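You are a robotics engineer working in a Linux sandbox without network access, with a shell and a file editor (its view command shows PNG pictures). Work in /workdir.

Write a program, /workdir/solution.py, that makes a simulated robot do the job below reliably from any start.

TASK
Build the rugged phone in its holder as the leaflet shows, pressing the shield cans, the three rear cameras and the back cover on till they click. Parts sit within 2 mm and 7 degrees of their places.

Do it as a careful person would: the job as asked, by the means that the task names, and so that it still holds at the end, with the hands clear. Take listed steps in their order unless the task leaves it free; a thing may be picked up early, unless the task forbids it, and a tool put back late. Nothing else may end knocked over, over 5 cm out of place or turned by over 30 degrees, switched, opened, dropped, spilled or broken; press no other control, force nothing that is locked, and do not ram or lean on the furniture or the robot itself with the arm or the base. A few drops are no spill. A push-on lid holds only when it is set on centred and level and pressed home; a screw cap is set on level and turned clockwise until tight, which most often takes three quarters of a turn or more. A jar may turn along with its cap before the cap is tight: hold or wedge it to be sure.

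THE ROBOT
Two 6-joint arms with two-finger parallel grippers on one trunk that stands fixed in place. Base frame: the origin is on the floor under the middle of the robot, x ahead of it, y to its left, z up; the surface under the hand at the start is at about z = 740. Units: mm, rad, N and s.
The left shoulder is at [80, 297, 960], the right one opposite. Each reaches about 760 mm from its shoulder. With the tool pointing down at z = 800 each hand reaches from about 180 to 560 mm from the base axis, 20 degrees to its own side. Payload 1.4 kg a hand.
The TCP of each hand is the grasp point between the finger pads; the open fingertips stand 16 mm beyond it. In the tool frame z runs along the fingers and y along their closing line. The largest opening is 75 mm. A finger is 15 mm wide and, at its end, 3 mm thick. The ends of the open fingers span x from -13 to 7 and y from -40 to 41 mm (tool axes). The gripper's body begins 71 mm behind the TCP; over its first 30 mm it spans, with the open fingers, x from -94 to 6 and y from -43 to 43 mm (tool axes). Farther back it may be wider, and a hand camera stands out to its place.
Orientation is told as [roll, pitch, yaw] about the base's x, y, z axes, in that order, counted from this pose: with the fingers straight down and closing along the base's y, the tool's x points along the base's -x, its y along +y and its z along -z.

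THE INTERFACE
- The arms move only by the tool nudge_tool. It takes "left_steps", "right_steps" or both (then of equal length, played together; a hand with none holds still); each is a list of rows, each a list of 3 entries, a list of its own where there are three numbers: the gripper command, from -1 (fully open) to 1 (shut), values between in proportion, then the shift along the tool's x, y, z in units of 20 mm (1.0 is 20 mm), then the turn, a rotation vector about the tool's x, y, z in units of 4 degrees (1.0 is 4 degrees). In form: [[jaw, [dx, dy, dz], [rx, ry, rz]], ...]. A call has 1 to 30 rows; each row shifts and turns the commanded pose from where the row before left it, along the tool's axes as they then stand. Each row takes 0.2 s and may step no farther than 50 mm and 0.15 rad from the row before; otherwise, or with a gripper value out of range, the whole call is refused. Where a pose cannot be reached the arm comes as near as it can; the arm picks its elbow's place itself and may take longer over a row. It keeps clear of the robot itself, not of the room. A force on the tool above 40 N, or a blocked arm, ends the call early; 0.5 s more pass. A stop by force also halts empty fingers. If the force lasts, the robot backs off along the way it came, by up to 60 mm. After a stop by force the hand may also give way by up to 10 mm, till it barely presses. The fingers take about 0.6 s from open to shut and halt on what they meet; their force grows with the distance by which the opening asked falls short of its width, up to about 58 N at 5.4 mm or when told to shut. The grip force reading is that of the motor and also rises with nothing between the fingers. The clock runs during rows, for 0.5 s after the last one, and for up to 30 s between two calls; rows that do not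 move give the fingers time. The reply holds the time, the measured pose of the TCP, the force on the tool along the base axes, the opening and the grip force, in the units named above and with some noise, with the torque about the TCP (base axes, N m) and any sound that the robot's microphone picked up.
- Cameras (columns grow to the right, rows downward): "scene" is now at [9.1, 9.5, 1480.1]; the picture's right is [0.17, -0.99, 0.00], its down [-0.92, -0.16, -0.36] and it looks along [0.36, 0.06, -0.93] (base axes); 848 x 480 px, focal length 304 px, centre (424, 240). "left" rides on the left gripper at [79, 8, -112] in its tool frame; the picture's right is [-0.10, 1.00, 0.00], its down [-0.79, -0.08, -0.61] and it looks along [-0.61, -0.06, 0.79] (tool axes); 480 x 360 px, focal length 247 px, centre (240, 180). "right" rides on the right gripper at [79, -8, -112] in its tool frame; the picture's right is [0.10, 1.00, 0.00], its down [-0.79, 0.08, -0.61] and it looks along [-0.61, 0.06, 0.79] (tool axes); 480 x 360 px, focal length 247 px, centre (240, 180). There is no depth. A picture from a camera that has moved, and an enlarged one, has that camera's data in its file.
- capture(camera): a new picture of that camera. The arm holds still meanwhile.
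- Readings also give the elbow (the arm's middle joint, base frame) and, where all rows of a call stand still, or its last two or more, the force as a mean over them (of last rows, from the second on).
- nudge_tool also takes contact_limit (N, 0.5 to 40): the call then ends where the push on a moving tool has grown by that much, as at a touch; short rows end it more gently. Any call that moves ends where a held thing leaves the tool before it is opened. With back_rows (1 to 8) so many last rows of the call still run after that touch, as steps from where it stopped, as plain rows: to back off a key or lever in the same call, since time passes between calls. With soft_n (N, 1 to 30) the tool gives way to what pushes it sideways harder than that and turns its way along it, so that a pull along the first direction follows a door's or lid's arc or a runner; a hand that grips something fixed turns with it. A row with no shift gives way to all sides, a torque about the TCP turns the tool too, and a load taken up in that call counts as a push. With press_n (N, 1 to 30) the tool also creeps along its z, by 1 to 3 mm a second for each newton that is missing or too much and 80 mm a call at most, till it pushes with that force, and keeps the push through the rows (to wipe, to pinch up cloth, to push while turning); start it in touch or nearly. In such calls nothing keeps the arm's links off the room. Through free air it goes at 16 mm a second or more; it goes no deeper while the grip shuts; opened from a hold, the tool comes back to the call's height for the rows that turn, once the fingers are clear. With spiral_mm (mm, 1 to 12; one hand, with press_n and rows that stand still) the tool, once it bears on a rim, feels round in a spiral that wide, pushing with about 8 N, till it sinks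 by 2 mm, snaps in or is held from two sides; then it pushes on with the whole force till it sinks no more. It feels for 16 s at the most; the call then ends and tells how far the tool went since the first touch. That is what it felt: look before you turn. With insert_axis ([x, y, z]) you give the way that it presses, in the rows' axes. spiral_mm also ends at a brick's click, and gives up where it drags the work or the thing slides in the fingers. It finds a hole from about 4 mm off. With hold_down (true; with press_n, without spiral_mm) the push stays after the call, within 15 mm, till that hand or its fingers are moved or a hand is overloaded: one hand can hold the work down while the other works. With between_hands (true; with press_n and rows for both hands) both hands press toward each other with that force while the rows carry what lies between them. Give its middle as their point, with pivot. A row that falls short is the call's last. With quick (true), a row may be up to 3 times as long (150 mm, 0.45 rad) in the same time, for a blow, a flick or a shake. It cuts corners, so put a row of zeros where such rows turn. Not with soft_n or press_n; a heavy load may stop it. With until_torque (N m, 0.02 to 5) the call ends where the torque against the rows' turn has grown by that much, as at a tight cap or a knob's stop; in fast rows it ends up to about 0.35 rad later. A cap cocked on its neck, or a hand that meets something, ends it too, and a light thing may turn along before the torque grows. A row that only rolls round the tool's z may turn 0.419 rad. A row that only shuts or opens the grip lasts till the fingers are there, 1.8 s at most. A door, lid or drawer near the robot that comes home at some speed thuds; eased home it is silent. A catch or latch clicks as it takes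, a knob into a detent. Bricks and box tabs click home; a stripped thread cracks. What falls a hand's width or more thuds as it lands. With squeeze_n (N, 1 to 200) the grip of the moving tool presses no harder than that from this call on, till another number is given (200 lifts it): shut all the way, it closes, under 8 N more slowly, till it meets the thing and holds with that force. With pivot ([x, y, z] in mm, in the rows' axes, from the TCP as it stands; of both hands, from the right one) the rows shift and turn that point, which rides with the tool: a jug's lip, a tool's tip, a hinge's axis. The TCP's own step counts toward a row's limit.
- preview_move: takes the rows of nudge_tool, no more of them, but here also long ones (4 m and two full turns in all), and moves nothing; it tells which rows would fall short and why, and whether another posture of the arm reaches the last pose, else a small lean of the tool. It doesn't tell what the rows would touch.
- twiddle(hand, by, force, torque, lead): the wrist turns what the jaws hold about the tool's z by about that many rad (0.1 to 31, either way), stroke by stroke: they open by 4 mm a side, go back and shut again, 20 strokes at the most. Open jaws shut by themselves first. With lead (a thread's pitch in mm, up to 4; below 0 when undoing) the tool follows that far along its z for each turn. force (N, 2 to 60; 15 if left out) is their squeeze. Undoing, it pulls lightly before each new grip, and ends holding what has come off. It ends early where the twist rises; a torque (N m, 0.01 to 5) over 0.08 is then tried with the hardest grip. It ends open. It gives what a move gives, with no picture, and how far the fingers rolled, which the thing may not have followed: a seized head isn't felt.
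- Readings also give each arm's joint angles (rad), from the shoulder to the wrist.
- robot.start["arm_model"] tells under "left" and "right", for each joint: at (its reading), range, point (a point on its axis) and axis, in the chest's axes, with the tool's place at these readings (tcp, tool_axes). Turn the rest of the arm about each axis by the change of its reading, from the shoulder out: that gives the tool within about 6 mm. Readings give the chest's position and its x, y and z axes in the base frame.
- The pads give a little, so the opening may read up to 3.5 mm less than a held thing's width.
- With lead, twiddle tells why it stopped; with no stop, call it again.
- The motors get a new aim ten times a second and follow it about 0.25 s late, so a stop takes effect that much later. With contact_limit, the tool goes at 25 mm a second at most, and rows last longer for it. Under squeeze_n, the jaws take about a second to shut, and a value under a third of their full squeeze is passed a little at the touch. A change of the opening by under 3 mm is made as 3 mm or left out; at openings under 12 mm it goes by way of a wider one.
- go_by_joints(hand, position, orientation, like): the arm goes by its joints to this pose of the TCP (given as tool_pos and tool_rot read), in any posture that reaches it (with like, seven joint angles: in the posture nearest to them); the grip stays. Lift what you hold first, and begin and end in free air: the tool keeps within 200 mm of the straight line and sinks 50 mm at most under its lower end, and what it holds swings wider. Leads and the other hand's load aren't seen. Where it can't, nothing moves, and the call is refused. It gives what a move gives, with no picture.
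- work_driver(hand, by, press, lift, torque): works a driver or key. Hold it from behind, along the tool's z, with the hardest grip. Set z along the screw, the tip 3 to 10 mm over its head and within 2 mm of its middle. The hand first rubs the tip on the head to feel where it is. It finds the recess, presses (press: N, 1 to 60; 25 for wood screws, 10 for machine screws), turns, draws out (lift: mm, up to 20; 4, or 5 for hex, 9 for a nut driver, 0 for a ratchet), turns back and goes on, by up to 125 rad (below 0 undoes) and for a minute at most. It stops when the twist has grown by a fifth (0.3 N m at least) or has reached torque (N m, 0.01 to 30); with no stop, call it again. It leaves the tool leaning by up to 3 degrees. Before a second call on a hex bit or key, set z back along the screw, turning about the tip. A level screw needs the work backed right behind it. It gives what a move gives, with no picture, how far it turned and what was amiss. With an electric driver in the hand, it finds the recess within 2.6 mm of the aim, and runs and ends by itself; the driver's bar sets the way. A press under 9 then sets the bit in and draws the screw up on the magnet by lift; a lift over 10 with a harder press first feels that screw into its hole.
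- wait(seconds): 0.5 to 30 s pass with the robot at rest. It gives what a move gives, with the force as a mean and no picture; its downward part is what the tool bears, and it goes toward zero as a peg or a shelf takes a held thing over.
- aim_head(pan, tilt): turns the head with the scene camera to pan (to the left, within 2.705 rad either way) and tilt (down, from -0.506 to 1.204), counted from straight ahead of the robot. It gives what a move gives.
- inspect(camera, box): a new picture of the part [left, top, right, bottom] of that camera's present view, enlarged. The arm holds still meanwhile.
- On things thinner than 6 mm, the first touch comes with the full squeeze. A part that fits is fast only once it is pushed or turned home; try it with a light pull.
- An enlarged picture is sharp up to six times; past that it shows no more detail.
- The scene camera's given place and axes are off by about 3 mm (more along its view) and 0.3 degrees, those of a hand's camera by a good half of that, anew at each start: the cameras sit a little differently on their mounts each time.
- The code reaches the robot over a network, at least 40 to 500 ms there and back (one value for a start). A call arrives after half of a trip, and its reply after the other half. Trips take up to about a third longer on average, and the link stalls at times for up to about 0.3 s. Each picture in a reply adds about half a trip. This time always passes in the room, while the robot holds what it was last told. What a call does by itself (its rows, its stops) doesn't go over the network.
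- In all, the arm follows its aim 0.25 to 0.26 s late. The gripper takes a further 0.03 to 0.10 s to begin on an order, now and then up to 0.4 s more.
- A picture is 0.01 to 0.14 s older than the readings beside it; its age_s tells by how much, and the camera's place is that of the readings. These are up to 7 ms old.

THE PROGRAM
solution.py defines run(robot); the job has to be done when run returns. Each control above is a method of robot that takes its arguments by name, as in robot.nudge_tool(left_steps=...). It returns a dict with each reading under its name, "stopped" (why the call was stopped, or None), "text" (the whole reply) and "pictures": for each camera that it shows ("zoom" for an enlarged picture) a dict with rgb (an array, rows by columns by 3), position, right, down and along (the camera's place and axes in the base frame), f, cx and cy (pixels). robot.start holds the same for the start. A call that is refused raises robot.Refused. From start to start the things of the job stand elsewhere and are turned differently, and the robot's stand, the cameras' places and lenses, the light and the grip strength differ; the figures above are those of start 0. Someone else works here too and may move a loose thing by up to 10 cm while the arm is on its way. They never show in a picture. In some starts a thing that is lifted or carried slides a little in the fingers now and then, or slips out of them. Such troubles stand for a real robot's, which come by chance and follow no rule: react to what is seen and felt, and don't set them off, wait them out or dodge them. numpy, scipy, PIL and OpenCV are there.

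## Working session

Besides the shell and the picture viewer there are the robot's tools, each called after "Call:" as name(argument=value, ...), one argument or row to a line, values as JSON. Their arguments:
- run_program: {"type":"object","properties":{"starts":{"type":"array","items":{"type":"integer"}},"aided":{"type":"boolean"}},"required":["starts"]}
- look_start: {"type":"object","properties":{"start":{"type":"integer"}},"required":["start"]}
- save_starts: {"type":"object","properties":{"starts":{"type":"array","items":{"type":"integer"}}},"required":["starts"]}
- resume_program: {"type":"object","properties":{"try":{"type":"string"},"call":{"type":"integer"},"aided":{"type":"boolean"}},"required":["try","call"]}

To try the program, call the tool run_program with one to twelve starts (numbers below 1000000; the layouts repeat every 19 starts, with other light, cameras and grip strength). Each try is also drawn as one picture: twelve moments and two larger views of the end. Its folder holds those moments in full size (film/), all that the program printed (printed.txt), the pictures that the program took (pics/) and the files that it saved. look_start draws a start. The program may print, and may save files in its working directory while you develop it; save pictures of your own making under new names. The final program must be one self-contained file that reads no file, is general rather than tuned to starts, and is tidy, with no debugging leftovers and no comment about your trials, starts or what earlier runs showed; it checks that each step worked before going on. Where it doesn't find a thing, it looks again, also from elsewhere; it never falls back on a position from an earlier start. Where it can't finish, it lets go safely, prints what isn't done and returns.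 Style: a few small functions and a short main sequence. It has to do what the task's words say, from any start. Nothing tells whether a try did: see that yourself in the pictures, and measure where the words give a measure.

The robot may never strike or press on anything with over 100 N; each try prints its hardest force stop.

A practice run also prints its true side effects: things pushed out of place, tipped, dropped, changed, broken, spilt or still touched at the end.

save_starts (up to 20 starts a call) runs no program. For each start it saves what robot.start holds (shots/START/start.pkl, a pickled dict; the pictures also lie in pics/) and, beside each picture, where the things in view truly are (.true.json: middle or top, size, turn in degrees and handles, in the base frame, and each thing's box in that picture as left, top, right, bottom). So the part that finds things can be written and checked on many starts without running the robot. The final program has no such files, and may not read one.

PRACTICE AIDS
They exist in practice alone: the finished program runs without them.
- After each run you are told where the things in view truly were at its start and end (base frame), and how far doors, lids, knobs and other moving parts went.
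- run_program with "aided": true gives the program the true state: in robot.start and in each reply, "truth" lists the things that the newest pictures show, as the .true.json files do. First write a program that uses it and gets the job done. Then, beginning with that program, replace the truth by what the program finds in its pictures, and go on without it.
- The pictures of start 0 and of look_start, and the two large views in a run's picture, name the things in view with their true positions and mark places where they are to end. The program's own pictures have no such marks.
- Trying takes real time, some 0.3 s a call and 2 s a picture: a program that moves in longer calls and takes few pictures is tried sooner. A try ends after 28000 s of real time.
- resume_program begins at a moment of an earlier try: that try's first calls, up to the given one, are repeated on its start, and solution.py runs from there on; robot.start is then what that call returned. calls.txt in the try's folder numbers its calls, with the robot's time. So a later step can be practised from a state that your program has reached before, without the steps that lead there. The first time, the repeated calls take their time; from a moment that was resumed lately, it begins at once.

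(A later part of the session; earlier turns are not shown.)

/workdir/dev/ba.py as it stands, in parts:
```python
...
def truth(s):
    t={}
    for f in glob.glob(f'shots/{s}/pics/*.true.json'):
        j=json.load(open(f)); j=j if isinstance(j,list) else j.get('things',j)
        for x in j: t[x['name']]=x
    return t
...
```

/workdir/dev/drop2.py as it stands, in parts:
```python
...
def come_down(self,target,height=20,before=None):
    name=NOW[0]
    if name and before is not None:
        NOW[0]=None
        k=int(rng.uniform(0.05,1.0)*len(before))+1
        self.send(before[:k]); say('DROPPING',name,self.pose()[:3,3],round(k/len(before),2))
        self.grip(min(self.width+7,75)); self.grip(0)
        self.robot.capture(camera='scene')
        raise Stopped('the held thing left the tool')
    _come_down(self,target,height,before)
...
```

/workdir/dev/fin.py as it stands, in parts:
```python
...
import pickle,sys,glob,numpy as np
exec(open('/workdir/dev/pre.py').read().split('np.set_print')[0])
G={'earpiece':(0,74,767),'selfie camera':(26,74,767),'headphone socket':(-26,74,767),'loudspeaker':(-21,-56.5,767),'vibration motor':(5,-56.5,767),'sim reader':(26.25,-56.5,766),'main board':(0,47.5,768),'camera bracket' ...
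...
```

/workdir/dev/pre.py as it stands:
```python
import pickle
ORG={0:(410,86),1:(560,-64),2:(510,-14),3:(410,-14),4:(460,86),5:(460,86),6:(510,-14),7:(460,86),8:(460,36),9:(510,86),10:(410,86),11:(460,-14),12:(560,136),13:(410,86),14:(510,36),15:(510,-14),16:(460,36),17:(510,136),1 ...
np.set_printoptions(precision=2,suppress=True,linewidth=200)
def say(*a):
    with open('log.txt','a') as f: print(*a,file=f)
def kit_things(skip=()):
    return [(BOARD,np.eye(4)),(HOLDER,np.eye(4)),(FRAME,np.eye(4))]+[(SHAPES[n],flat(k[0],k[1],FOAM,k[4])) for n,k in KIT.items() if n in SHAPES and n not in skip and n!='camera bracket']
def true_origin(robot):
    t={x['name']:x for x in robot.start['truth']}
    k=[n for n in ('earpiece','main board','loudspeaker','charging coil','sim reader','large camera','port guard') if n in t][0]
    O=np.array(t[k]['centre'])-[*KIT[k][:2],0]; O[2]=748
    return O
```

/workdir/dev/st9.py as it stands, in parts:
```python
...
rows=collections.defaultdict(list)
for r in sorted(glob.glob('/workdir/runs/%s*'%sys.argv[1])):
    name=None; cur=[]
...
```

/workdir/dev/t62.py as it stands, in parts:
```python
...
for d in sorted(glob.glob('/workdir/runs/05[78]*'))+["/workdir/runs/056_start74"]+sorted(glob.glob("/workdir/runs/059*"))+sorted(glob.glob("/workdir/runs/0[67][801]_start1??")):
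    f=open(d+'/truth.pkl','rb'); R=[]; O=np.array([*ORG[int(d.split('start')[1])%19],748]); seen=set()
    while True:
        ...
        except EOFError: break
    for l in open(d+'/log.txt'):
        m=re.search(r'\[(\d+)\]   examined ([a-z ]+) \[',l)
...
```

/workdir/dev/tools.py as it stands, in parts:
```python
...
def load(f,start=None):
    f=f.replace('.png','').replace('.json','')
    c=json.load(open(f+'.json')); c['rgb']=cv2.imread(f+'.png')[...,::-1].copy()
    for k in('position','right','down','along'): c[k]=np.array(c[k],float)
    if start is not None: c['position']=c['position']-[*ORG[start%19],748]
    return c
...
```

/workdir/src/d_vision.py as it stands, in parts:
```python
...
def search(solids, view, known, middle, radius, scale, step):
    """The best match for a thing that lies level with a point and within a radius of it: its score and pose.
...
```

Call:
run_program(
  starts=[148,149,150,151,152,153,154,155,156,157,158,159],
  aided=true,
)

```text
start 148: the program ran to its end; ended at 3682 s after 1881 calls; force stops 1, the hardest at 40 N; side effects: none; picture: runs/073_start148/film.png
truly, at the start (base frame, mm): earpiece middle [553.0, 211.0, 759.0], turned 0.0 degrees; selfie camera middle [553.0, 261.0, 759.0], turned -90.0 degrees; headphone socket middle [553.0, 308.0, 759.0], turned -90.0 degrees; loudspeaker middle [553.0, -269.0, 759.0], turned -90.0 degrees; vibration motor middle [553.0, -329.0, 759.0], turned -90.0 degrees; sim reader middle [488.0, -269.0, 759.0], turned 0.0 degrees; antenna strip middle [498.0, -329.0, 759.0], turned -90.0 degrees; antenna strip middle [453.0, -329.0, 759.0], turned -90.0 degrees; main board middle [513.0, 146.0, 758.0], turned -90.0 degrees; camera bracket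 middle [349.0, 281.0, 751.0], turned 136.0 degrees; charge port board middle [383.0, -269.0, 758.0], turned -90.0 degrees; port guard middle [383.0, -329.0, 759.0], turned -90.0 degrees; flat battery middle [523.0, -182.0, 760.0], turned -90.0 degrees; charging coil middle [388.0, -184.0, 758.0], turned -90.0 degrees; long shield can middle [483.0, 211.0, 758.0], turned -90.0 degrees; short shield can middle [483.0, 261.0, 758.0], turned 0.0 degrees
truly, at the end (base frame, mm): earpiece middle [511.0, 60.0, 767.0], turned -90.0 degrees; headphone socket middle [485.0, 60.0, 767.0], turned -90.0 degrees; loudspeaker middle [489.0, -71.0, 767.0], turned -90.0 degrees; vibration motor middle [515.0, -71.0, 767.0], turned -90.0 degrees; sim reader middle [536.0, -71.0, 766.0], turned -90.0 degrees; antenna strip middle [543.0, 0.0, 767.0], turned -90.0 degrees; antenna strip middle [478.0, -48.0, 767.0], turned -90.0 degrees; main board middle [511.0, 34.0, 768.0], turned -90.0 degrees; camera bracket middle [510.0, 34.0, 771.0], turned -90.0 degrees; charge port board middle [510.0, -88.0, 768.0], turned -90.0 degrees; port guard middle [511.0, -89.0, 770.0], turned -90.0 degrees; flat battery middle [511.0, -22.0, 767.0], turned -90.0 degrees; charging coil middle [510.0, -23.0, 773.0], turned -90.0 degrees; large camera middle [488.0, 40.0, 772.0], turned -90.0 degrees; medium camera middle [512.0, 40.0, 772.0], turned -92.0 degrees; small camera middle [533.0, 40.0, 772.0], turned -93.0 degrees

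start 149: the program ran to its end; ended at 5465 s after 3005 calls; force stops 0; side effects: none; picture: runs/073_start149/film.png
truly, at the start (base frame, mm): earpiece middle [503.0, 261.0, 759.0], turned 0.0 degrees; selfie camera middle [503.0, 311.0, 759.0], turned -90.0 degrees; headphone socket middle [503.0, 358.0, 759.0], turned -90.0 degrees; loudspeaker middle [503.0, -219.0, 759.0], turned -90.0 degrees; vibration motor middle [503.0, -279.0, 759.0], turned -90.0 degrees; sim reader middle [438.0, -219.0, 759.0], turned 0.0 degrees; antenna strip middle [448.0, -279.0, 759.0], turned -90.0 degrees; antenna strip middle [403.0, -279.0, 759.0], turned -90.0 degrees; main board middle [463.0, 196.0, 758.0], turned -90.0 degrees; camera bracket middle [284.0, 375.0, 751.0], turned 47.0 degrees; charge port board middle [333.0, -219.0, 758.0], turned -90.0 degrees; port guard middle [333.0, -279.0, 759.0], turned -90.0 degrees; flat battery middle [473.0, -132.0, 760.0], turned -90.0 degrees; charging coil middle [338.0, -134.0, 758.0], turned -90.0 degrees; long shield can middle [433.0, 261.0, 758.0], turned -90.0 degrees; short shield can middle [433.0, 311.0, 758.0], turned 0.0 degrees
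truly, at the end (base frame, mm): port guard middle [484.0, -64.0, 760.0], turned -64.0 degrees; charging coil middle [282.0, 297.0, 750.0], turned -60.0 degrees; rugged back cover middle [462.0, 36.0, 777.0], turned -90.0 degrees

start 150: the program ran to its end; ended at 5358 s after 2475 calls; force stops 0; side effects: none; picture: runs/073_start150/film.png
truly, at the start (base frame, mm): earpiece middle [553.0, 361.0, 759.0], turned 0.0 degrees; selfie camera middle [553.0, 411.0, 759.0], turned -90.0 degrees; headphone socket middle [553.0, 458.0, 759.0], turned -90.0 degrees; loudspeaker middle [553.0, -119.0, 759.0], turned -90.0 degrees; sim reader middle [488.0, -119.0, 759.0], turned 0.0 degrees; main board middle [513.0, 296.0, 758.0], turned -90.0 degrees; camera bracket middle [331.0, 339.0, 751.0], turned 135.0 degrees; charge port board middle [383.0, -119.0, 758.0], turned -90.0 degrees; port guard middle [383.0, -179.0, 759.0], turned -90.0 degrees; flat battery middle [523.0, -32.0, 760.0], turned -90.0 degrees; charging coil middle [388.0, -34.0, 758.0], turned -90.0 degrees; long shield can middle [483.0, 361.0, 758.0], turned -90.0 degrees; short shield can middle [483.0, 411.0, 758.0], turned 0.0 degrees; large camera middle [413.0, 361.0, 760.0], turned -90.0 degrees; medium camera middle [413.0, 411.0, 760.0], turned -90.0 degrees; small camera middle [413.0, 458.0, 760.0], turned -90.0 degrees
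truly, at the end (base frame, mm): earpiece middle [531.0, 275.0, 754.0], turned -169.0 degrees; charge port board middle [451.0, -31.0, 750.0], turned -90.0 degrees; port guard middle [389.0, 57.0, 751.0], turned 45.0 degrees; rugged back cover middle [512.0, 135.0, 775.0], turned -90.0 degrees; phone job board middle [450.0, 135.0, 752.0], turned -90.0 degrees; rugged phone frame middle [512.0, 135.0, 767.0], turned -90.0 degrees

start 151: the program ran to its end; ended at 3228 s after 1492 calls; force stops 0; side effects: none; picture: runs/073_start151/film.png
truly, at the start (base frame, mm): earpiece middle [553.0, 311.0, 759.0], turned 0.0 degrees; selfie camera middle [553.0, 361.0, 759.0], turned -90.0 degrees; headphone socket middle [553.0, 408.0, 759.0], turned -90.0 degrees; loudspeaker middle [553.0, -169.0, 759.0], turned -90.0 degrees; vibration motor middle [553.0, -229.0, 759.0], turned -90.0 degrees; sim reader middle [488.0, -169.0, 759.0], turned 0.0 degrees; antenna strip middle [498.0, -229.0, 759.0], turned -90.0 degrees; antenna strip middle [453.0, -229.0, 759.0], turned -90.0 degrees; main board middle [513.0, 246.0, 758.0], turned -90.0 degrees; camera bracket middle [328.0, 305.0, 751.0], turned -129.0 degrees; charge port board middle [383.0, -169.0, 758.0], turned -90.0 degrees; port guard middle [383.0, -229.0, 759.0], turned -90.0 degrees; flat battery middle [523.0, -82.0, 760.0], turned -90.0 degrees; charging coil middle [388.0, -84.0, 758.0], turned -90.0 degrees; long shield can middle [483.0, 311.0, 758.0], turned -90.0 degrees; short shield can middle [483.0, 361.0, 758.0], turned 0.0 degrees
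truly, at the end (base frame, mm): antenna strip middle [431.0, -222.0, 750.0], turned -142.0 degrees; charge port board middle [506.0, -18.0, 755.0], turned -91.0 degrees; small camera middle [518.0, 229.0, 752.0], turned 90.0 degrees; rugged back cover middle [510.0, 86.0, 775.0], turned -90.0 degrees; phone job board middle [448.0, 86.0, 752.0], turned -90.0 degrees

start 152: the program ran to its end; ended at 2424 s after 1960 calls; force stops 0; side effects: none; picture: runs/073_start152/film.png
truly, at the start (base frame, mm): earpiece middle [453.0, 311.0, 759.0], turned 0.0 degrees; selfie camera middle [453.0, 361.0, 759.0], turned -90.0 degrees; headphone socket middle [453.0, 408.0, 759.0], turned -90.0 degrees; loudspeaker middle [453.0, -169.0, 759.0], turned -90.0 degrees; vibration motor middle [453.0, -229.0, 759.0], turned -90.0 degrees; sim reader middle [388.0, -169.0, 759.0], turned 0.0 degrees; antenna strip middle [398.0, -229.0, 759.0], turned -90.0 degrees; antenna strip middle [353.0, -229.0, 759.0], turned -90.0 degrees; main board middle [413.0, 246.0, 758.0], turned -90.0 degrees; camera bracket middle [216.0, 283.0, 751.0], turned -20.0 degrees; charge port board middle [283.0, -169.0, 758.0], turned -90.0 degrees; port guard middle [283.0, -229.0, 759.0], turned -90.0 degrees; flat battery middle [423.0, -82.0, 760.0], turned -90.0 degrees; charging coil middle [288.0, -84.0, 758.0], turned -90.0 degrees; long shield can middle [383.0, 311.0, 758.0], turned -90.0 degrees; short shield can middle [383.0, 361.0, 758.0], turned 0.0 degrees
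truly, at the end (base frame, mm): headphone socket middle [432.0, 376.0, 751.0], turned 129.0 degrees; small camera middle [297.0, 392.0, 752.0], turned -148.0 degrees; rugged back cover middle [410.0, 86.0, 775.0], turned -90.0 degrees; phone job board middle [348.0, 86.0, 752.0], turned -90.0 degrees; rugged phone frame middle [410.0, 86.0, 767.0], turned -90.0 degrees

start 153: the program ran to its end; ended at 3143 s after 1428 calls; force stops 0; side effects: none; picture: runs/073_start153/film.png
truly, at the start (base frame, mm): earpiece middle [603.0, 161.0, 759.0], turned 0.0 degrees; selfie camera middle [603.0, 211.0, 759.0], turned -90.0 degrees; headphone socket middle [603.0, 258.0, 759.0], turned -90.0 degrees; loudspeaker middle [603.0, -319.0, 759.0], turned -90.0 degrees; vibration motor middle [603.0, -379.0, 759.0], turned -90.0 degrees; sim reader middle [538.0, -319.0, 759.0], turned 0.0 degrees; antenna strip middle [548.0, -379.0, 759.0], turned -90.0 degrees; antenna strip middle [503.0, -379.0, 759.0], turned -90.0 degrees; main board middle [563.0, 96.0, 758.0], turned -90.0 degrees; camera bracket middle [406.0, 291.0, 749.0], turned 93.0 degrees; charge port board middle [433.0, -319.0, 758.0], turned -90.0 degrees; port guard middle [433.0, -379.0, 759.0], turned -90.0 degrees; flat battery middle [573.0, -232.0, 760.0], turned -90.0 degrees; charging coil middle [438.0, -234.0, 758.0], turned -90.0 degrees; long shield can middle [533.0, 161.0, 758.0], turned -90.0 degrees; short shield can middle [533.0, 211.0, 758.0], turned 0.0 degrees
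truly, at the end (base frame, mm): earpiece middle [560.0, 10.0, 767.0], turned -90.0 degrees; selfie camera middle [586.0, 10.0, 767.0], turned -90.0 degrees; vibration motor middle [586.0, -182.0, 755.0], turned 176.0 degrees; main board middle [560.0, -17.0, 768.0], turned -90.0 degrees; camera bracket middle [560.0, -17.0, 771.0], turned -90.0 degrees; rugged back cover middle [560.0, -64.0, 775.0], turned -90.0 degrees

start 154: the program ran to its end; ended at 3403 s after 1541 calls; force stops 0; side effects: none; picture: runs/073_start154/film.png
truly, at the start (base frame, mm): earpiece middle [553.0, 211.0, 759.0], turned 0.0 degrees; selfie camera middle [553.0, 261.0, 759.0], turned -90.0 degrees; headphone socket middle [553.0, 308.0, 759.0], turned -90.0 degrees; loudspeaker middle [553.0, -269.0, 759.0], turned -90.0 degrees; vibration motor middle [553.0, -329.0, 759.0], turned -90.0 degrees; sim reader middle [488.0, -269.0, 759.0], turned 0.0 degrees; antenna strip middle [498.0, -329.0, 759.0], turned -90.0 degrees; antenna strip middle [453.0, -329.0, 759.0], turned -90.0 degrees; main board middle [513.0, 146.0, 758.0], turned -90.0 degrees; camera bracket middle [354.0, 327.0, 751.0], turned 157.0 degrees; charge port board middle [383.0, -269.0, 758.0], turned -90.0 degrees; port guard middle [383.0, -329.0, 759.0], turned -90.0 degrees; flat battery middle [523.0, -182.0, 760.0], turned -90.0 degrees; charging coil middle [388.0, -184.0, 758.0], turned -90.0 degrees; long shield can middle [483.0, 211.0, 758.0], turned -90.0 degrees; short shield can middle [483.0, 261.0, 758.0], turned 0.0 degrees
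truly, at the end (base frame, mm): earpiece middle [511.0, 60.0, 767.0], turned -90.0 degrees; selfie camera middle [537.0, 60.0, 767.0], turned -90.0 degrees; headphone socket middle [484.0, 60.0, 767.0], turned -90.0 degrees; vibration motor middle [548.0, -341.0, 751.0], turned 67.0 degrees; main board middle [511.0, 33.0, 768.0], turned -90.0 degrees; camera bracket middle [511.0, 33.0, 771.0], turned -90.0 degrees; large camera middle [488.0, 40.0, 772.0], turned -90.0 degrees; medium camera middle [512.0, 39.0, 772.0], turned -90.0 degrees; small camera middle [533.0, 39.0, 772.0], turned -93.0 degrees; rugged back cover middle [511.0, -14.0, 775.0], turned -90.0 degrees

start 155: the program ran to its end; ended at 370 s after 226 calls; force stops 0; side effects: none; picture: runs/073_start155/film.png
truly, at the start (base frame, mm): earpiece middle [453.0, 211.0, 759.0], turned 0.0 degrees; selfie camera middle [453.0, 261.0, 759.0], turned -90.0 degrees; headphone socket middle [453.0, 308.0, 759.0], turned -90.0 degrees; loudspeaker middle [453.0, -269.0, 759.0], turned -90.0 degrees; vibration motor middle [453.0, -329.0, 759.0], turned -90.0 degrees; sim reader middle [388.0, -269.0, 759.0], turned 0.0 degrees; antenna strip middle [398.0, -329.0, 759.0], turned -90.0 degrees; antenna strip middle [353.0, -329.0, 759.0], turned -90.0 degrees; main board middle [413.0, 146.0, 758.0], turned -90.0 degrees; camera bracket middle [239.0, 233.0, 751.0], turned 78.0 degrees; charge port board middle [283.0, -269.0, 758.0], turned -90.0 degrees; port guard middle [283.0, -329.0, 759.0], turned -90.0 degrees; flat battery middle [423.0, -182.0, 760.0], turned -90.0 degrees; charging coil middle [288.0, -184.0, 758.0], turned -90.0 degrees; long shield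 can middle [383.0, 211.0, 758.0], turned -90.0 degrees; short shield can middle [383.0, 261.0, 758.0], turned 0.0 degrees
truly, at the end (base frame, mm): earpiece middle [453.0, 211.0, 759.0], turned 0.0 degrees; selfie camera middle [453.0, 261.0, 759.0], turned -90.0 degrees; headphone socket middle [453.0, 308.0, 759.0], turned -90.0 degrees; loudspeaker middle [453.0, -269.0, 759.0], turned -90.0 degrees; vibration motor middle [453.0, -329.0, 759.0], turned -90.0 degrees; sim reader middle [388.0, -269.0, 759.0], turned 0.0 degrees; antenna strip middle [398.0, -329.0, 759.0], turned -90.0 degrees; antenna strip middle [353.0, -329.0, 759.0], turned -90.0 degrees; main board middle [412.0, 108.0, 750.0], turned 88.0 degrees; camera bracket middle [239.0, 233.0, 751.0], turned 78.0 degrees; charge port board middle [283.0, -269.0, 758.0], turned -90.0 degrees; port guard middle [283.0, -329.0, 759.0], turned -90.0 degrees; flat battery middle [423.0, -182.0, 760.0], turned -90.0 degrees; charging coil middle [288.0, -184.0, 758.0], turned -90.0 degrees; long shield can middle [383.0, 211.0, 758.0], turned -90.0 degrees; short shield can middle [383.0, 261.0, 758.0], turned 0.0 degrees
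Stopped because the main board is not to be found. Not fitted: main board, headphone socket, earpiece, selfie camera, long shield can, short shield can, large camera, medium camera, small camera, camera bracket, loudspeaker, vibration motor, sim reader, charge port board, port guard, far antenna strip, near antenna strip, battery, charging coil, back cover.

start 156: the program ran to its end; ended at 3204 s after 1560 calls; force stops 0; side effects: none; picture: runs/073_start156/film.png
truly, at the start (base frame, mm): earpiece middle [503.0, 311.0, 759.0], turned 0.0 degrees; selfie camera middle [503.0, 361.0, 759.0], turned -90.0 degrees; headphone socket middle [503.0, 408.0, 759.0], turned -90.0 degrees; loudspeaker middle [503.0, -169.0, 759.0], turned -90.0 degrees; vibration motor middle [503.0, -229.0, 759.0], turned -90.0 degrees; sim reader middle [438.0, -169.0, 759.0], turned 0.0 degrees; antenna strip middle [448.0, -229.0, 759.0], turned -90.0 degrees; antenna strip middle [403.0, -229.0, 759.0], turned -90.0 degrees; main board middle [463.0, 246.0, 758.0], turned -90.0 degrees; camera bracket middle [379.0, 231.0, 753.0], turned 175.0 degrees; charge port board middle [333.0, -169.0, 758.0], turned -90.0 degrees; port guard middle [333.0, -229.0, 759.0], turned -90.0 degrees; flat battery middle [473.0, -82.0, 760.0], turned -90.0 degrees; charging coil middle [338.0, -84.0, 758.0], turned -90.0 degrees; long shield can middle [433.0, 311.0, 758.0], turned -90.0 degrees; short shield can middle [433.0, 361.0, 758.0], turned 0.0 degrees
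truly, at the end (base frame, mm): antenna strip middle [422.0, -91.0, 750.0], turned -90.0 degrees; small camera middle [474.0, 227.0, 754.0], turned 93.0 degrees; rugged back cover middle [461.0, 85.0, 775.0], turned -90.0 degrees; phone job board middle [399.0, 85.0, 752.0], turned -90.0 degrees; rugged phone frame middle [461.0, 85.0, 767.0], turned -90.0 degrees

start 157: the program ran to its end; ended at 458 s after 404 calls; force stops 0; side effects: none; picture: runs/073_start157/film.png
truly, at the start (base frame, mm): earpiece middle [503.0, 311.0, 759.0], turned 0.0 degrees; selfie camera middle [503.0, 361.0, 759.0], turned -90.0 degrees; headphone socket middle [503.0, 408.0, 759.0], turned -90.0 degrees; loudspeaker middle [503.0, -169.0, 759.0], turned -90.0 degrees; vibration motor middle [503.0, -229.0, 759.0], turned -90.0 degrees; sim reader middle [438.0, -169.0, 759.0], turned 0.0 degrees; antenna strip middle [448.0, -229.0, 759.0], turned -90.0 degrees; antenna strip middle [403.0, -229.0, 759.0], turned -90.0 degrees; main board middle [463.0, 246.0, 758.0], turned -90.0 degrees; camera bracket middle [438.0, 424.0, 751.0], turned -64.0 degrees; charge port board middle [333.0, -169.0, 758.0], turned -90.0 degrees; port guard middle [333.0, -229.0, 759.0], turned -90.0 degrees; flat battery middle [473.0, -82.0, 760.0], turned -90.0 degrees; charging coil middle [338.0, -84.0, 758.0], turned -90.0 degrees; long shield can middle [433.0, 311.0, 758.0], turned -90.0 degrees; short shield can middle [433.0, 361.0, 758.0], turned 0.0 degrees
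truly, at the end (base frame, mm): earpiece middle [503.0, 311.0, 759.0], turned 0.0 degrees; selfie camera middle [503.0, 361.0, 759.0], turned -90.0 degrees; headphone socket middle [503.0, 408.0, 759.0], turned -90.0 degrees; loudspeaker middle [503.0, -169.0, 759.0], turned -90.0 degrees; vibration motor middle [503.0, -229.0, 759.0], turned -90.0 degrees; sim reader middle [438.0, -169.0, 759.0], turned 0.0 degrees; antenna strip middle [448.0, -229.0, 759.0], turned -90.0 degrees; antenna strip middle [403.0, -229.0, 759.0], turned -90.0 degrees; main board middle [463.0, 216.0, 750.0], turned 89.0 degrees; camera bracket middle [438.0, 424.0, 751.0], turned -64.0 degrees; charge port board middle [333.0, -169.0, 758.0], turned -90.0 degrees; port guard middle [333.0, -229.0, 759.0], turned -90.0 degrees; flat battery middle [473.0, -82.0, 760.0], turned -90.0 degrees; charging coil middle [338.0, -84.0, 758.0], turned -90.0 degrees; long shield can middle [433.0, 311.0, 758.0], turned -90.0 degrees; short shield can middle [433.0, 361.0, 758.0], turned 0.0 degrees
Stopped because the main board is not to be found. Not fitted: main board, headphone socket, earpiece, selfie camera, long shield can, short shield can, large camera, medium camera, small camera, camera bracket, loudspeaker, vibration motor, sim reader, charge port board, port guard, far antenna strip, near antenna strip, battery, charging coil, back cover.

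start 158: the program ran to its end; ended at 4280 s after 2228 calls; force stops 0; side effects: rp guard on the floor; picture: runs/073_start158/film.png
truly, at the start (base frame, mm): earpiece middle [553.0, 211.0, 759.0], turned 0.0 degrees; selfie camera middle [553.0, 261.0, 759.0], turned -90.0 degrees; headphone socket middle [553.0, 308.0, 759.0], turned -90.0 degrees; loudspeaker middle [553.0, -269.0, 759.0], turned -90.0 degrees; vibration motor middle [553.0, -329.0, 759.0], turned -90.0 degrees; sim reader middle [488.0, -269.0, 759.0], turned 0.0 degrees; antenna strip middle [498.0, -329.0, 759.0], turned -90.0 degrees; antenna strip middle [453.0, -329.0, 759.0], turned -90.0 degrees; main board middle [513.0, 146.0, 758.0], turned -90.0 degrees; camera bracket middle [295.0, 186.0, 751.0], turned -35.0 degrees; charge port board middle [383.0, -269.0, 758.0], turned -90.0 degrees; port guard middle [383.0, -329.0, 759.0], turned -90.0 degrees; flat battery middle [523.0, -182.0, 760.0], turned -90.0 degrees; charging coil middle [388.0, -184.0, 758.0], turned -90.0 degrees; long shield can middle [483.0, 211.0, 758.0], turned -90.0 degrees; short shield can middle [483.0, 261.0, 758.0], turned 0.0 degrees
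truly, at the end (base frame, mm): loudspeaker middle [490.0, -70.0, 767.0], turned -90.0 degrees; vibration motor middle [516.0, -70.0, 767.0], turned -90.0 degrees; sim reader middle [537.0, -70.0, 766.0], turned -90.0 degrees; antenna strip middle [478.0, -48.0, 767.0], turned -90.0 degrees; main board middle [511.0, 33.0, 768.0], turned -90.0 degrees; camera bracket middle [512.0, 34.0, 771.0], turned -91.0 degrees; flat battery middle [511.0, -22.0, 767.0], turned -90.0 degrees; charging coil middle [511.0, -24.0, 773.0], turned -90.0 degrees; large camera middle [489.0, 41.0, 772.0], turned 88.0 degrees; medium camera middle [512.0, 40.0, 772.0], turned -93.0 degrees; small camera middle [534.0, 40.0, 772.0], turned -90.0 degrees; rugged back cover middle [511.0, -14.0, 775.0], turned -90.0 degrees

start 159: the program ran to its end; ended at 5984 s after 3410 calls; force stops 0; side effects: none; picture: runs/073_start159/film.png
truly, at the start (base frame, mm): earpiece middle [503.0, 311.0, 759.0], turned 0.0 degrees; selfie camera middle [503.0, 361.0, 759.0], turned -90.0 degrees; headphone socket middle [503.0, 408.0, 759.0], turned -90.0 degrees; loudspeaker middle [503.0, -169.0, 759.0], turned -90.0 degrees; vibration motor middle [503.0, -229.0, 759.0], turned -90.0 degrees; sim reader middle [438.0, -169.0, 759.0], turned 0.0 degrees; antenna strip middle [448.0, -229.0, 759.0], turned -90.0 degrees; antenna strip middle [403.0, -229.0, 759.0], turned -90.0 degrees; main board middle [463.0, 246.0, 758.0], turned -90.0 degrees; camera bracket middle [282.0, 428.0, 751.0], turned 118.0 degrees; charge port board middle [333.0, -169.0, 758.0], turned -90.0 degrees; port guard middle [333.0, -229.0, 759.0], turned -90.0 degrees; flat battery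 middle [473.0, -82.0, 760.0], turned -90.0 degrees; charging coil middle [338.0, -84.0, 758.0], turned -90.0 degrees; long shield can middle [433.0, 311.0, 758.0], turned -90.0 degrees; short shield can middle [433.0, 361.0, 758.0], turned 0.0 degrees
truly, at the end (base frame, mm): headphone socket middle [435.0, 160.0, 767.0], turned -90.0 degrees; loudspeaker middle [440.0, 29.0, 767.0], turned -90.0 degrees; vibration motor middle [493.0, -218.0, 751.0], turned 50.0 degrees; sim reader middle [502.0, 32.0, 767.0], turned 0.0 degrees; antenna strip middle [493.0, 100.0, 767.0], turned -90.0 degrees; antenna strip middle [428.0, 52.0, 767.0], turned -90.0 degrees; charge port board middle [460.0, 13.0, 768.0], turned -90.0 degrees; port guard middle [466.0, 13.0, 773.0], turned -90.0 degrees; flat battery middle [461.0, 78.0, 767.0], turned -90.0 degrees; charging coil middle [461.0, 76.0, 773.0], turned -90.0 degrees; rugged back cover middle [341.0, 90.0, 760.0], turned -90.0 degrees; phone job board middle [399.0, 86.0, 752.0], turned -90.0 degrees; rugged phone frame middle [461.0, 86.0, 767.0], turned -90.0 degrees
```

```bash
cd /workdir; cat > dev/dr.py <<'E'
# outcome of each drop: dr.py RUNPREFIX
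import glob,re,pickle,sys,numpy as np,collections
exec(open('/workdir/dev/pre.py').read().split('def say')[0])
tot=collections.Counter()
for r in sorted(glob.glob('/workdir/runs/%s*'%sys.argv[1])):
    st=int(r.split('start')[1]); O=np.array([*ORG[st%19],748]); f=open(r+'/truth.pkl','rb'); R=[]
    while True:
        try: R.append(pickle.load(f))
        except EOFError: break
    L=open(r+'/log.txt').read().split('\n'); count=0; cur=None
    for l in L:
        for m in re.findall(r'^(?:\[\d+\])+',l): count=int(re.findall(r'\d+',m)[-1])
        m=re.search(r'DROPPING ([a-z ]+) \[(.*?)\]',l) or re.search(r'FAILED ([a-z ]+) stopped .*left the tool()',l)
        if m and not cur: cur=dict(name=m[1],at=np.array(m[2].split(),float) if m[2] else np.zeros(3),n=count,fails=[],gave=None,real=not m[2])
        if cur and 'FAILED' in l and 'left the tool' not in l: cur['fails'].append(re.sub(r'\[\(.*','',l.split('FAILED '+cur['name'])[-1]).replace(cur['name'],'').strip()[:22])
        if cur and 'GAVE UP' in l: cur['gave']=l.split('GAVE UP')[1].replace(cur['name'],'')
        if cur and (l.startswith('DONE') or (cur['gave'] and cur['name']=='main board')):
            key=cur['name'].replace('far ','').replace('near ','')
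            ts=[t for k,_,T in R if cur['n']<=k<=count for t in T if t['name'].endswith(key)]
            if 'antenna' in key and ts: ts=[t for t in ts if np.linalg.norm((np.array(t['centre'])-O-cur['at'])[:2])<45] 
            ts=[t for t in ts if np.array(t['centre'])[2]-748<40][1:4]
            t=ts[-1] if ts else None
            d=((np.array(t['centre'])-O).round().astype(int),round(t.get('tilt',0))) if t else ('?',-1)
            tot[('flat' if 0<=d[1]<6 else 'lean' if 0<=d[1]<60 else 'side' if 0<=d[1]<125 else 'over' if d[1]>0 else '?'),not cur['gave']]+=1
            if cur['gave'] or cur['fails'] or d[1]>60 or cur['real']: print(st,'[%d]'%cur['n'],'REAL'*cur['real'],cur['name'][:14],cur['at'].round().astype(int),'->',*d,dict(collections.Counter(cur['fails'])),cur['gave'] or '')
            cur=None
print(sorted(tot.items()))
E
python3 dev/dr.py 073 | sed 's/  */ /g'
```

```text
148 [59] headphone sock [ 41 308 50] -> [ 45 309 3] 0 {'the does not seat': 1} 
148 [370] camera bracket [-161 237 49] -> [-160 238 3] 0 {'the fingers do not get': 1} 
148 [494] battery [ 2 -33 52] -> [ 1 -32 24] 7 {'the fingers do not get': 5, 'stopped in row 12 (rig': 1} 
149 [76] earpiece [-1 81 44] -> [-3 82 21] 0 {'the fingers do not get': 1} 
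149 [144] selfie camera [ 35 147 52] -> [ 54 147 3] 180 {} 
149 [274] small camera [21 63 50] -> ? -1 {} the is not to be found
149 [461] near antenna s [-32 -40 47] -> [-33 -22 21] 90 {} the is not to be found
149 [1002] back cover [-74 -20 71] -> [-62 -58 22] 16 {'the fingers do not get': 3} 
150 [49] headphone sock [ 41 323 51] -> [ 45 372 -5] 0 {'the does not seat': 1} 
150 [126] earpiece [ 17 140 41] -> [ 20 139 6] 90 {} the is not to be found
150 [315] REAL short shield c [0 0 0] -> [-36 275 5] 90 {} the is not to be found
150 [776] port guard [ -53 -167 48] -> [ -58 -168 7] 180 {'the does not seat': 1, 'the fingers do not get': 4, 'the is not where it w': 2, 'the fingers missed the': 1} the does not go in
150 [1137] far antenna st [ -12 -313 49] -> [ -54 -316 11] 0 {} the is not to be found
151 [116] small camera [21 62 48] -> [ 8 143 5] 169 {} the is not to be found
151 [254] charge port bo [ -5 -86 55] -> [ -4 -104 7] 69 {'the arm fell short': 9} the does not go in
151 [481] port guard [-123 -316 54] -> [-124 -315 9] 5 {'the lies amiss': 3} 
151 [605] near antenna s [ -59 -312 49] -> [ -79 -308 2] 90 {} the is not to be found
152 [47] headphone sock [ 29 273 51] -> [ 27 282 6] 90 {} the is not to be found
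152 [209] selfie camera [ 23 122 48] -> [ 23 121 3] 180 {} 
152 [293] small camera [-93 313 52] -> ? -1 {} the is not to be found
153 [210] vibration moto [ 16 -145 40] -> [ 26 -118 7] 90 {} the is not to be found
153 [300] far antenna st [ -12 -306 48] -> [ -23 -290 2] 90 {} the is not to be found
154 [97] long shield ca [-25 223 52] -> [-27 211 2] 180 {'the lies amiss': 1} 
154 [277] loudspeaker [-19 -78 44] -> [ -13 -110 3] 180 {} 
154 [320] vibration moto [ 44 -314 46] -> [ 38 -327 3] 180 {} the is not to be found
154 [501] near antenna s [ -39 -110 47] -> [ -38 -111 3] 0 {'the lies amiss': 1, 'the fingers do not get': 1} 
155 [27] main board [ 1 96 51] -> [ 2 122 2] 180 {} the is not to be found
156 [35] headphone sock [ 9 217 46] -> [ 2 235 3] 180 {} 
156 [135] small camera [ 2 103 49] -> ? -1 {} the is not to be found
156 [189] loudspeaker [-15 -75 47] -> [ -20 -107 3] 180 {'the fingers do not get': 3, 'the does not seat': 1} 
156 [431] near antenna s [ -44 -175 52] -> [ -38 -177 2] 90 {} the is not to be found
157 [66] main board [ 2 99 54] -> [ 3 130 2] 180 {} the is not to be found
158 [73] selfie camera [29 96 46] -> [ 45 108 3] 180 {'no grip suits the': 9} the does not go in
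158 [339] short shield c [ -4 150 51] -> [ -9 126 2] 0 {'the fingers missed the': 4} 
158 [465] large camera [-24 61 50] -> [-20 49 26] 162 {} the is not to be found
158 [765] port guard [ -64 -198 57] -> [ -63 -194 3] 180 {'the is not where it w': 8} the is not to be found
158 [1294] back cover [-66 -13 70] -> [-69 -6 24] 18 {'the does not seat': 1} 
159 [91] selfie camera [ 34 196 45] -> [ 32 186 3] 180 {} 
159 [220] vibration moto [ 38 -290 49] -> [ 33 -304 3] 180 {} the is not to be found
159 [309] sim reader [ 27 -64 45] -> [ 31 -48 21] 180 {} the is not to be found
159 [469] port guard [ -97 -265 56] -> [ -97 -268 3] 180 {'the lies amiss': 1, 'the does not seat': 1, 'the fingers do not get': 3} 
[(('?', False), 3), (('?', True), 5), (('flat', False), 1), (('flat', True), 34), (('lean', True), 17), (('over', False), 10), (('over', True), 8), (('side', False), 9)]
```

```bash
cd /workdir; python3 - <<'E'
import glob,re,numpy as np
np.set_printoptions(precision=2,suppress=True,linewidth=200)
for r in sorted(glob.glob('/workdir/runs/073*'))[:5]:
    W=[];Z=[]
    for l in open(r+'/log.txt'):
        m=re.search(r'drift (True|False) \[(.*?)\]',l)
        if m: (W if m[1]=='True' else Z).append(np.array(m[2].split(),float))
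    W=np.array(W);Z=np.array(Z); n=np.linalg.norm(W[:,:3],axis=1); z=np.linalg.norm(Z[:,:3],axis=1)
    print(r[-3:],len(W),'median',np.median(W,0),'pct',np.percentile(n,[50,75,90,99,100]),np.percentile(z,[50,75,90,99,100]))
E
grep -h SLID runs/073*/log.txt | wc -l;  grep -h 'in hand 0' runs/073*/log.txt | wc -l; for r in runs/073*; do grep -E '^[a-z ]+ (left|right) [0-9]+|SLID|  down|^  left' $r/log.txt | grep -B1 -A2 SLID | sed 's/\[[0-9]*\]//g; s/  */ /g; s/rim.*\] \[\(.*\)\] \[\(.*\)\] F.*/[\1] [\2]/' | cut -c1-90; done | head -70
```

```text
148 373 median [-0.46  0.51 -0.25  0.13  1.61  0.83] pct [1.33 3.41 3.64 4.08 4.46] [0.1  0.15 0.3  0.68 0.97]
149 524 median [-0.46  0.16 -0.1  -0.1  -0.02 -0.67] pct [1.21 2.33 2.68 3.23 3.63] [0.1  0.16 0.28 0.63 1.39]
150 455 median [ 0.35 -0.14  0.23  0.11 -1.06  0.04] pct [1.06 2.44 2.87 3.82 4.11] [0.02 0.11 0.2  0.37 0.82]
151 268 median [ 0.1  -0.23  0.05 -0.88  0.18 -0.45] pct [0.63 1.61 2.3  2.55 2.66] [0.02 0.11 0.24 0.34 0.45]
152 225 median [ 0.19 -0.02 -0.25  0.44  0.54 -1.08] pct [0.52 1.61 1.88 2.1  2.22] [0.05 0.14 0.24 0.42 1.09]
104
921
headphone socket left 270 15 cost 3.45 [22 12] clock 384.4
 in hand 0.79 [ 1.79 -0.05 0.03] [ 0. 0.8 -0. ] SLID
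 down 0 [3.38 2.84 2.01] [-0.2 -0.2 0.1]
 down 1 [2.42 2.23 2.03] [-0.3 -0. 0.1]
--
earpiece left 270 15 cost 2.15 [22 5] clock 602.5
 in hand 0.92 [ 0.84 -0.02 -0.01] [ 0. 0.1 -0. ] SLID
 down 0 [1.91 1.34 1.47] [-0.2 -0.2 0.1]
 down 1 [1.84 2.33 1.4 ] [-0.1 -0. 0.1]
--
 down 5 [3.31 1.8 1.47] [-0.5 -0.1 0.2]
 in hand 0.71 [ 0.7 -0.02 0.04] [ 0. -2.9 -0. ] SLID
 down 6 [3.9 1.25 1.28] [-3.1 -0.2 0.2]
 in hand 0.64 [ 1.03 -0.02 0.02] [ 0. -0.8 -0. ] SLID
 down 7 [4.21 1.17 1.63] [-1.1 -0.2 0.2]
 down 8 [3.93 1.94 1.51] [-0.4 -0.4 0. ]
--
 down 11 [3.29 2.68 1.43] [-0.2 -0.1 0. ]
 in hand 0.9 [-1.43 -0.02 0.06] [ 0. 3.1 -0. ] SLID
 down 0 [-0.81 3.42 -1.42] [-0.3 0.4 0.1]
earpiece left 0 20 cost 2.54 [22 3] clock 939.5
 in hand 0.86 [ 1.39 -0.08 0.01] [ 0. -0.3 0. ] SLID
 down 0 [ 0.82 -0.17 -0.54] [-0.3 0.1 -0.1]
 left [-0.18 0.75 -0.07] [-0.2 -0.1 -0.2]
--
long shield can left 0 20 cost 1.38 [22 8] clock 1031.7
 in hand 0.69 [ 1.09 -0.09 0.03] [ 0. -0.6 0. ] SLID
 down 0 [-0.1 1.81 1.54] [-0.1 0.1 0.1]
 down 1 [ 1.37 -0.18 1.8 ] [-0.4 -0.2 -0.2]
--
small camera left 0 20 cost 5.17 [22 5] clock 1769.5
 in hand 0.6 [ 1.43 -0.02 -0. ] [ 0.1 -0.3 -0. ] SLID
 down 0 [1.32 0.16 0.65] [ 0. -0.3 0. ]
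 down 1 [0.95 0.59 0.55] [-0.4 -0.1 -0. ]
--
camera bracket left 0 20 cost 4.59 [22 5] clock 2099.7
 in hand 0.67 [1.72 0.02 0.66] [ 0. -0.2 -0.1] SLID
 down 0 [0.7 0.1 0.82] [-0.2 -0.1 -0. ]
 left [1.54 0.26 0.17] [-0. -0.3 -0.5]
--
charge port board right 90 15 cost 0.76 [22 8] clock 2345.3
 in hand 0.63 [-1.47 -0.02 0.35] [-0. 3.8 0. ] SLID
 down 0 [-0.22 -2.04 0.55] [-3.6 0.2 -0.2]
 in hand 0.88 [ 1.35 -0.03 0.59] [ 0. -3.3 -0. ] SLID
 down 1 [0.28 2.02 9.52] [ 3.7 -0. -0.3]
 down 2 [-0.25 -0.35 0.69] [ 0.2 0. -0.1]
--
near antenna strip right 90 10 cost 2.73 [22 12] clock 2570.2
 in hand 0.62 [1.19 0.02 0.02] [ 0. -1. -0.] SLID
 down 0 [-0.26 0.5 -0.41] [ 0.1 -0.1 -0.1]
 left [-0.51 0.33 0. ] [-0. 0.5 0. ]
--
charging coil right 30 15 cost 4.61 [8 5] clock 3376.0
 in hand 0.75 [ 0.75 0.05 -0.36] [-0. 0. -1.7] SLID
 down 0 [ 0.23 0.04 -0.05] [ 0.1 -0. 0. ]
 left [0.02 0.83 0.12] [-0.1 -0.2 -0.1]
medium camera left 270 5 cost 0.9 [22 5] clock 1134.0
 in hand 0.71 [ 0.92 -0.05 0. ] [0. 0.1 0. ] SLID
 down 0 [1.02 2.2 1.52] [-0. 0. -0.1]
 down 1 [1.48 2.32 1.63] [-0.2 -0.1 -0.1]
--
battery right 90 20 cost 1.83 [21 12] clock 2481.3
 in hand 0.86 [-0.98 0.02 0.29] [ 0. -0.2 -0. ] SLID
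 down 0 [ 4.24 -0.84 2.86] [ 0.7 -0.5 -0.3]
 down 1 [3.99 0.96 2.5 ] [ 0.6 -0.8 -0. ]
--
battery left 270 15 cost 0.71 [21 12] clock 2693.9
 in hand 0.76 [ 0.73 -0.03 0.4 ] [-0. -0.1 0.4] SLID
 down 0 [0.54 0.77 3.18] [-0.8 0.2 0.2]
 down 1 [0.95 1.24 3.36] [-0.5 0.1 0.1]
```

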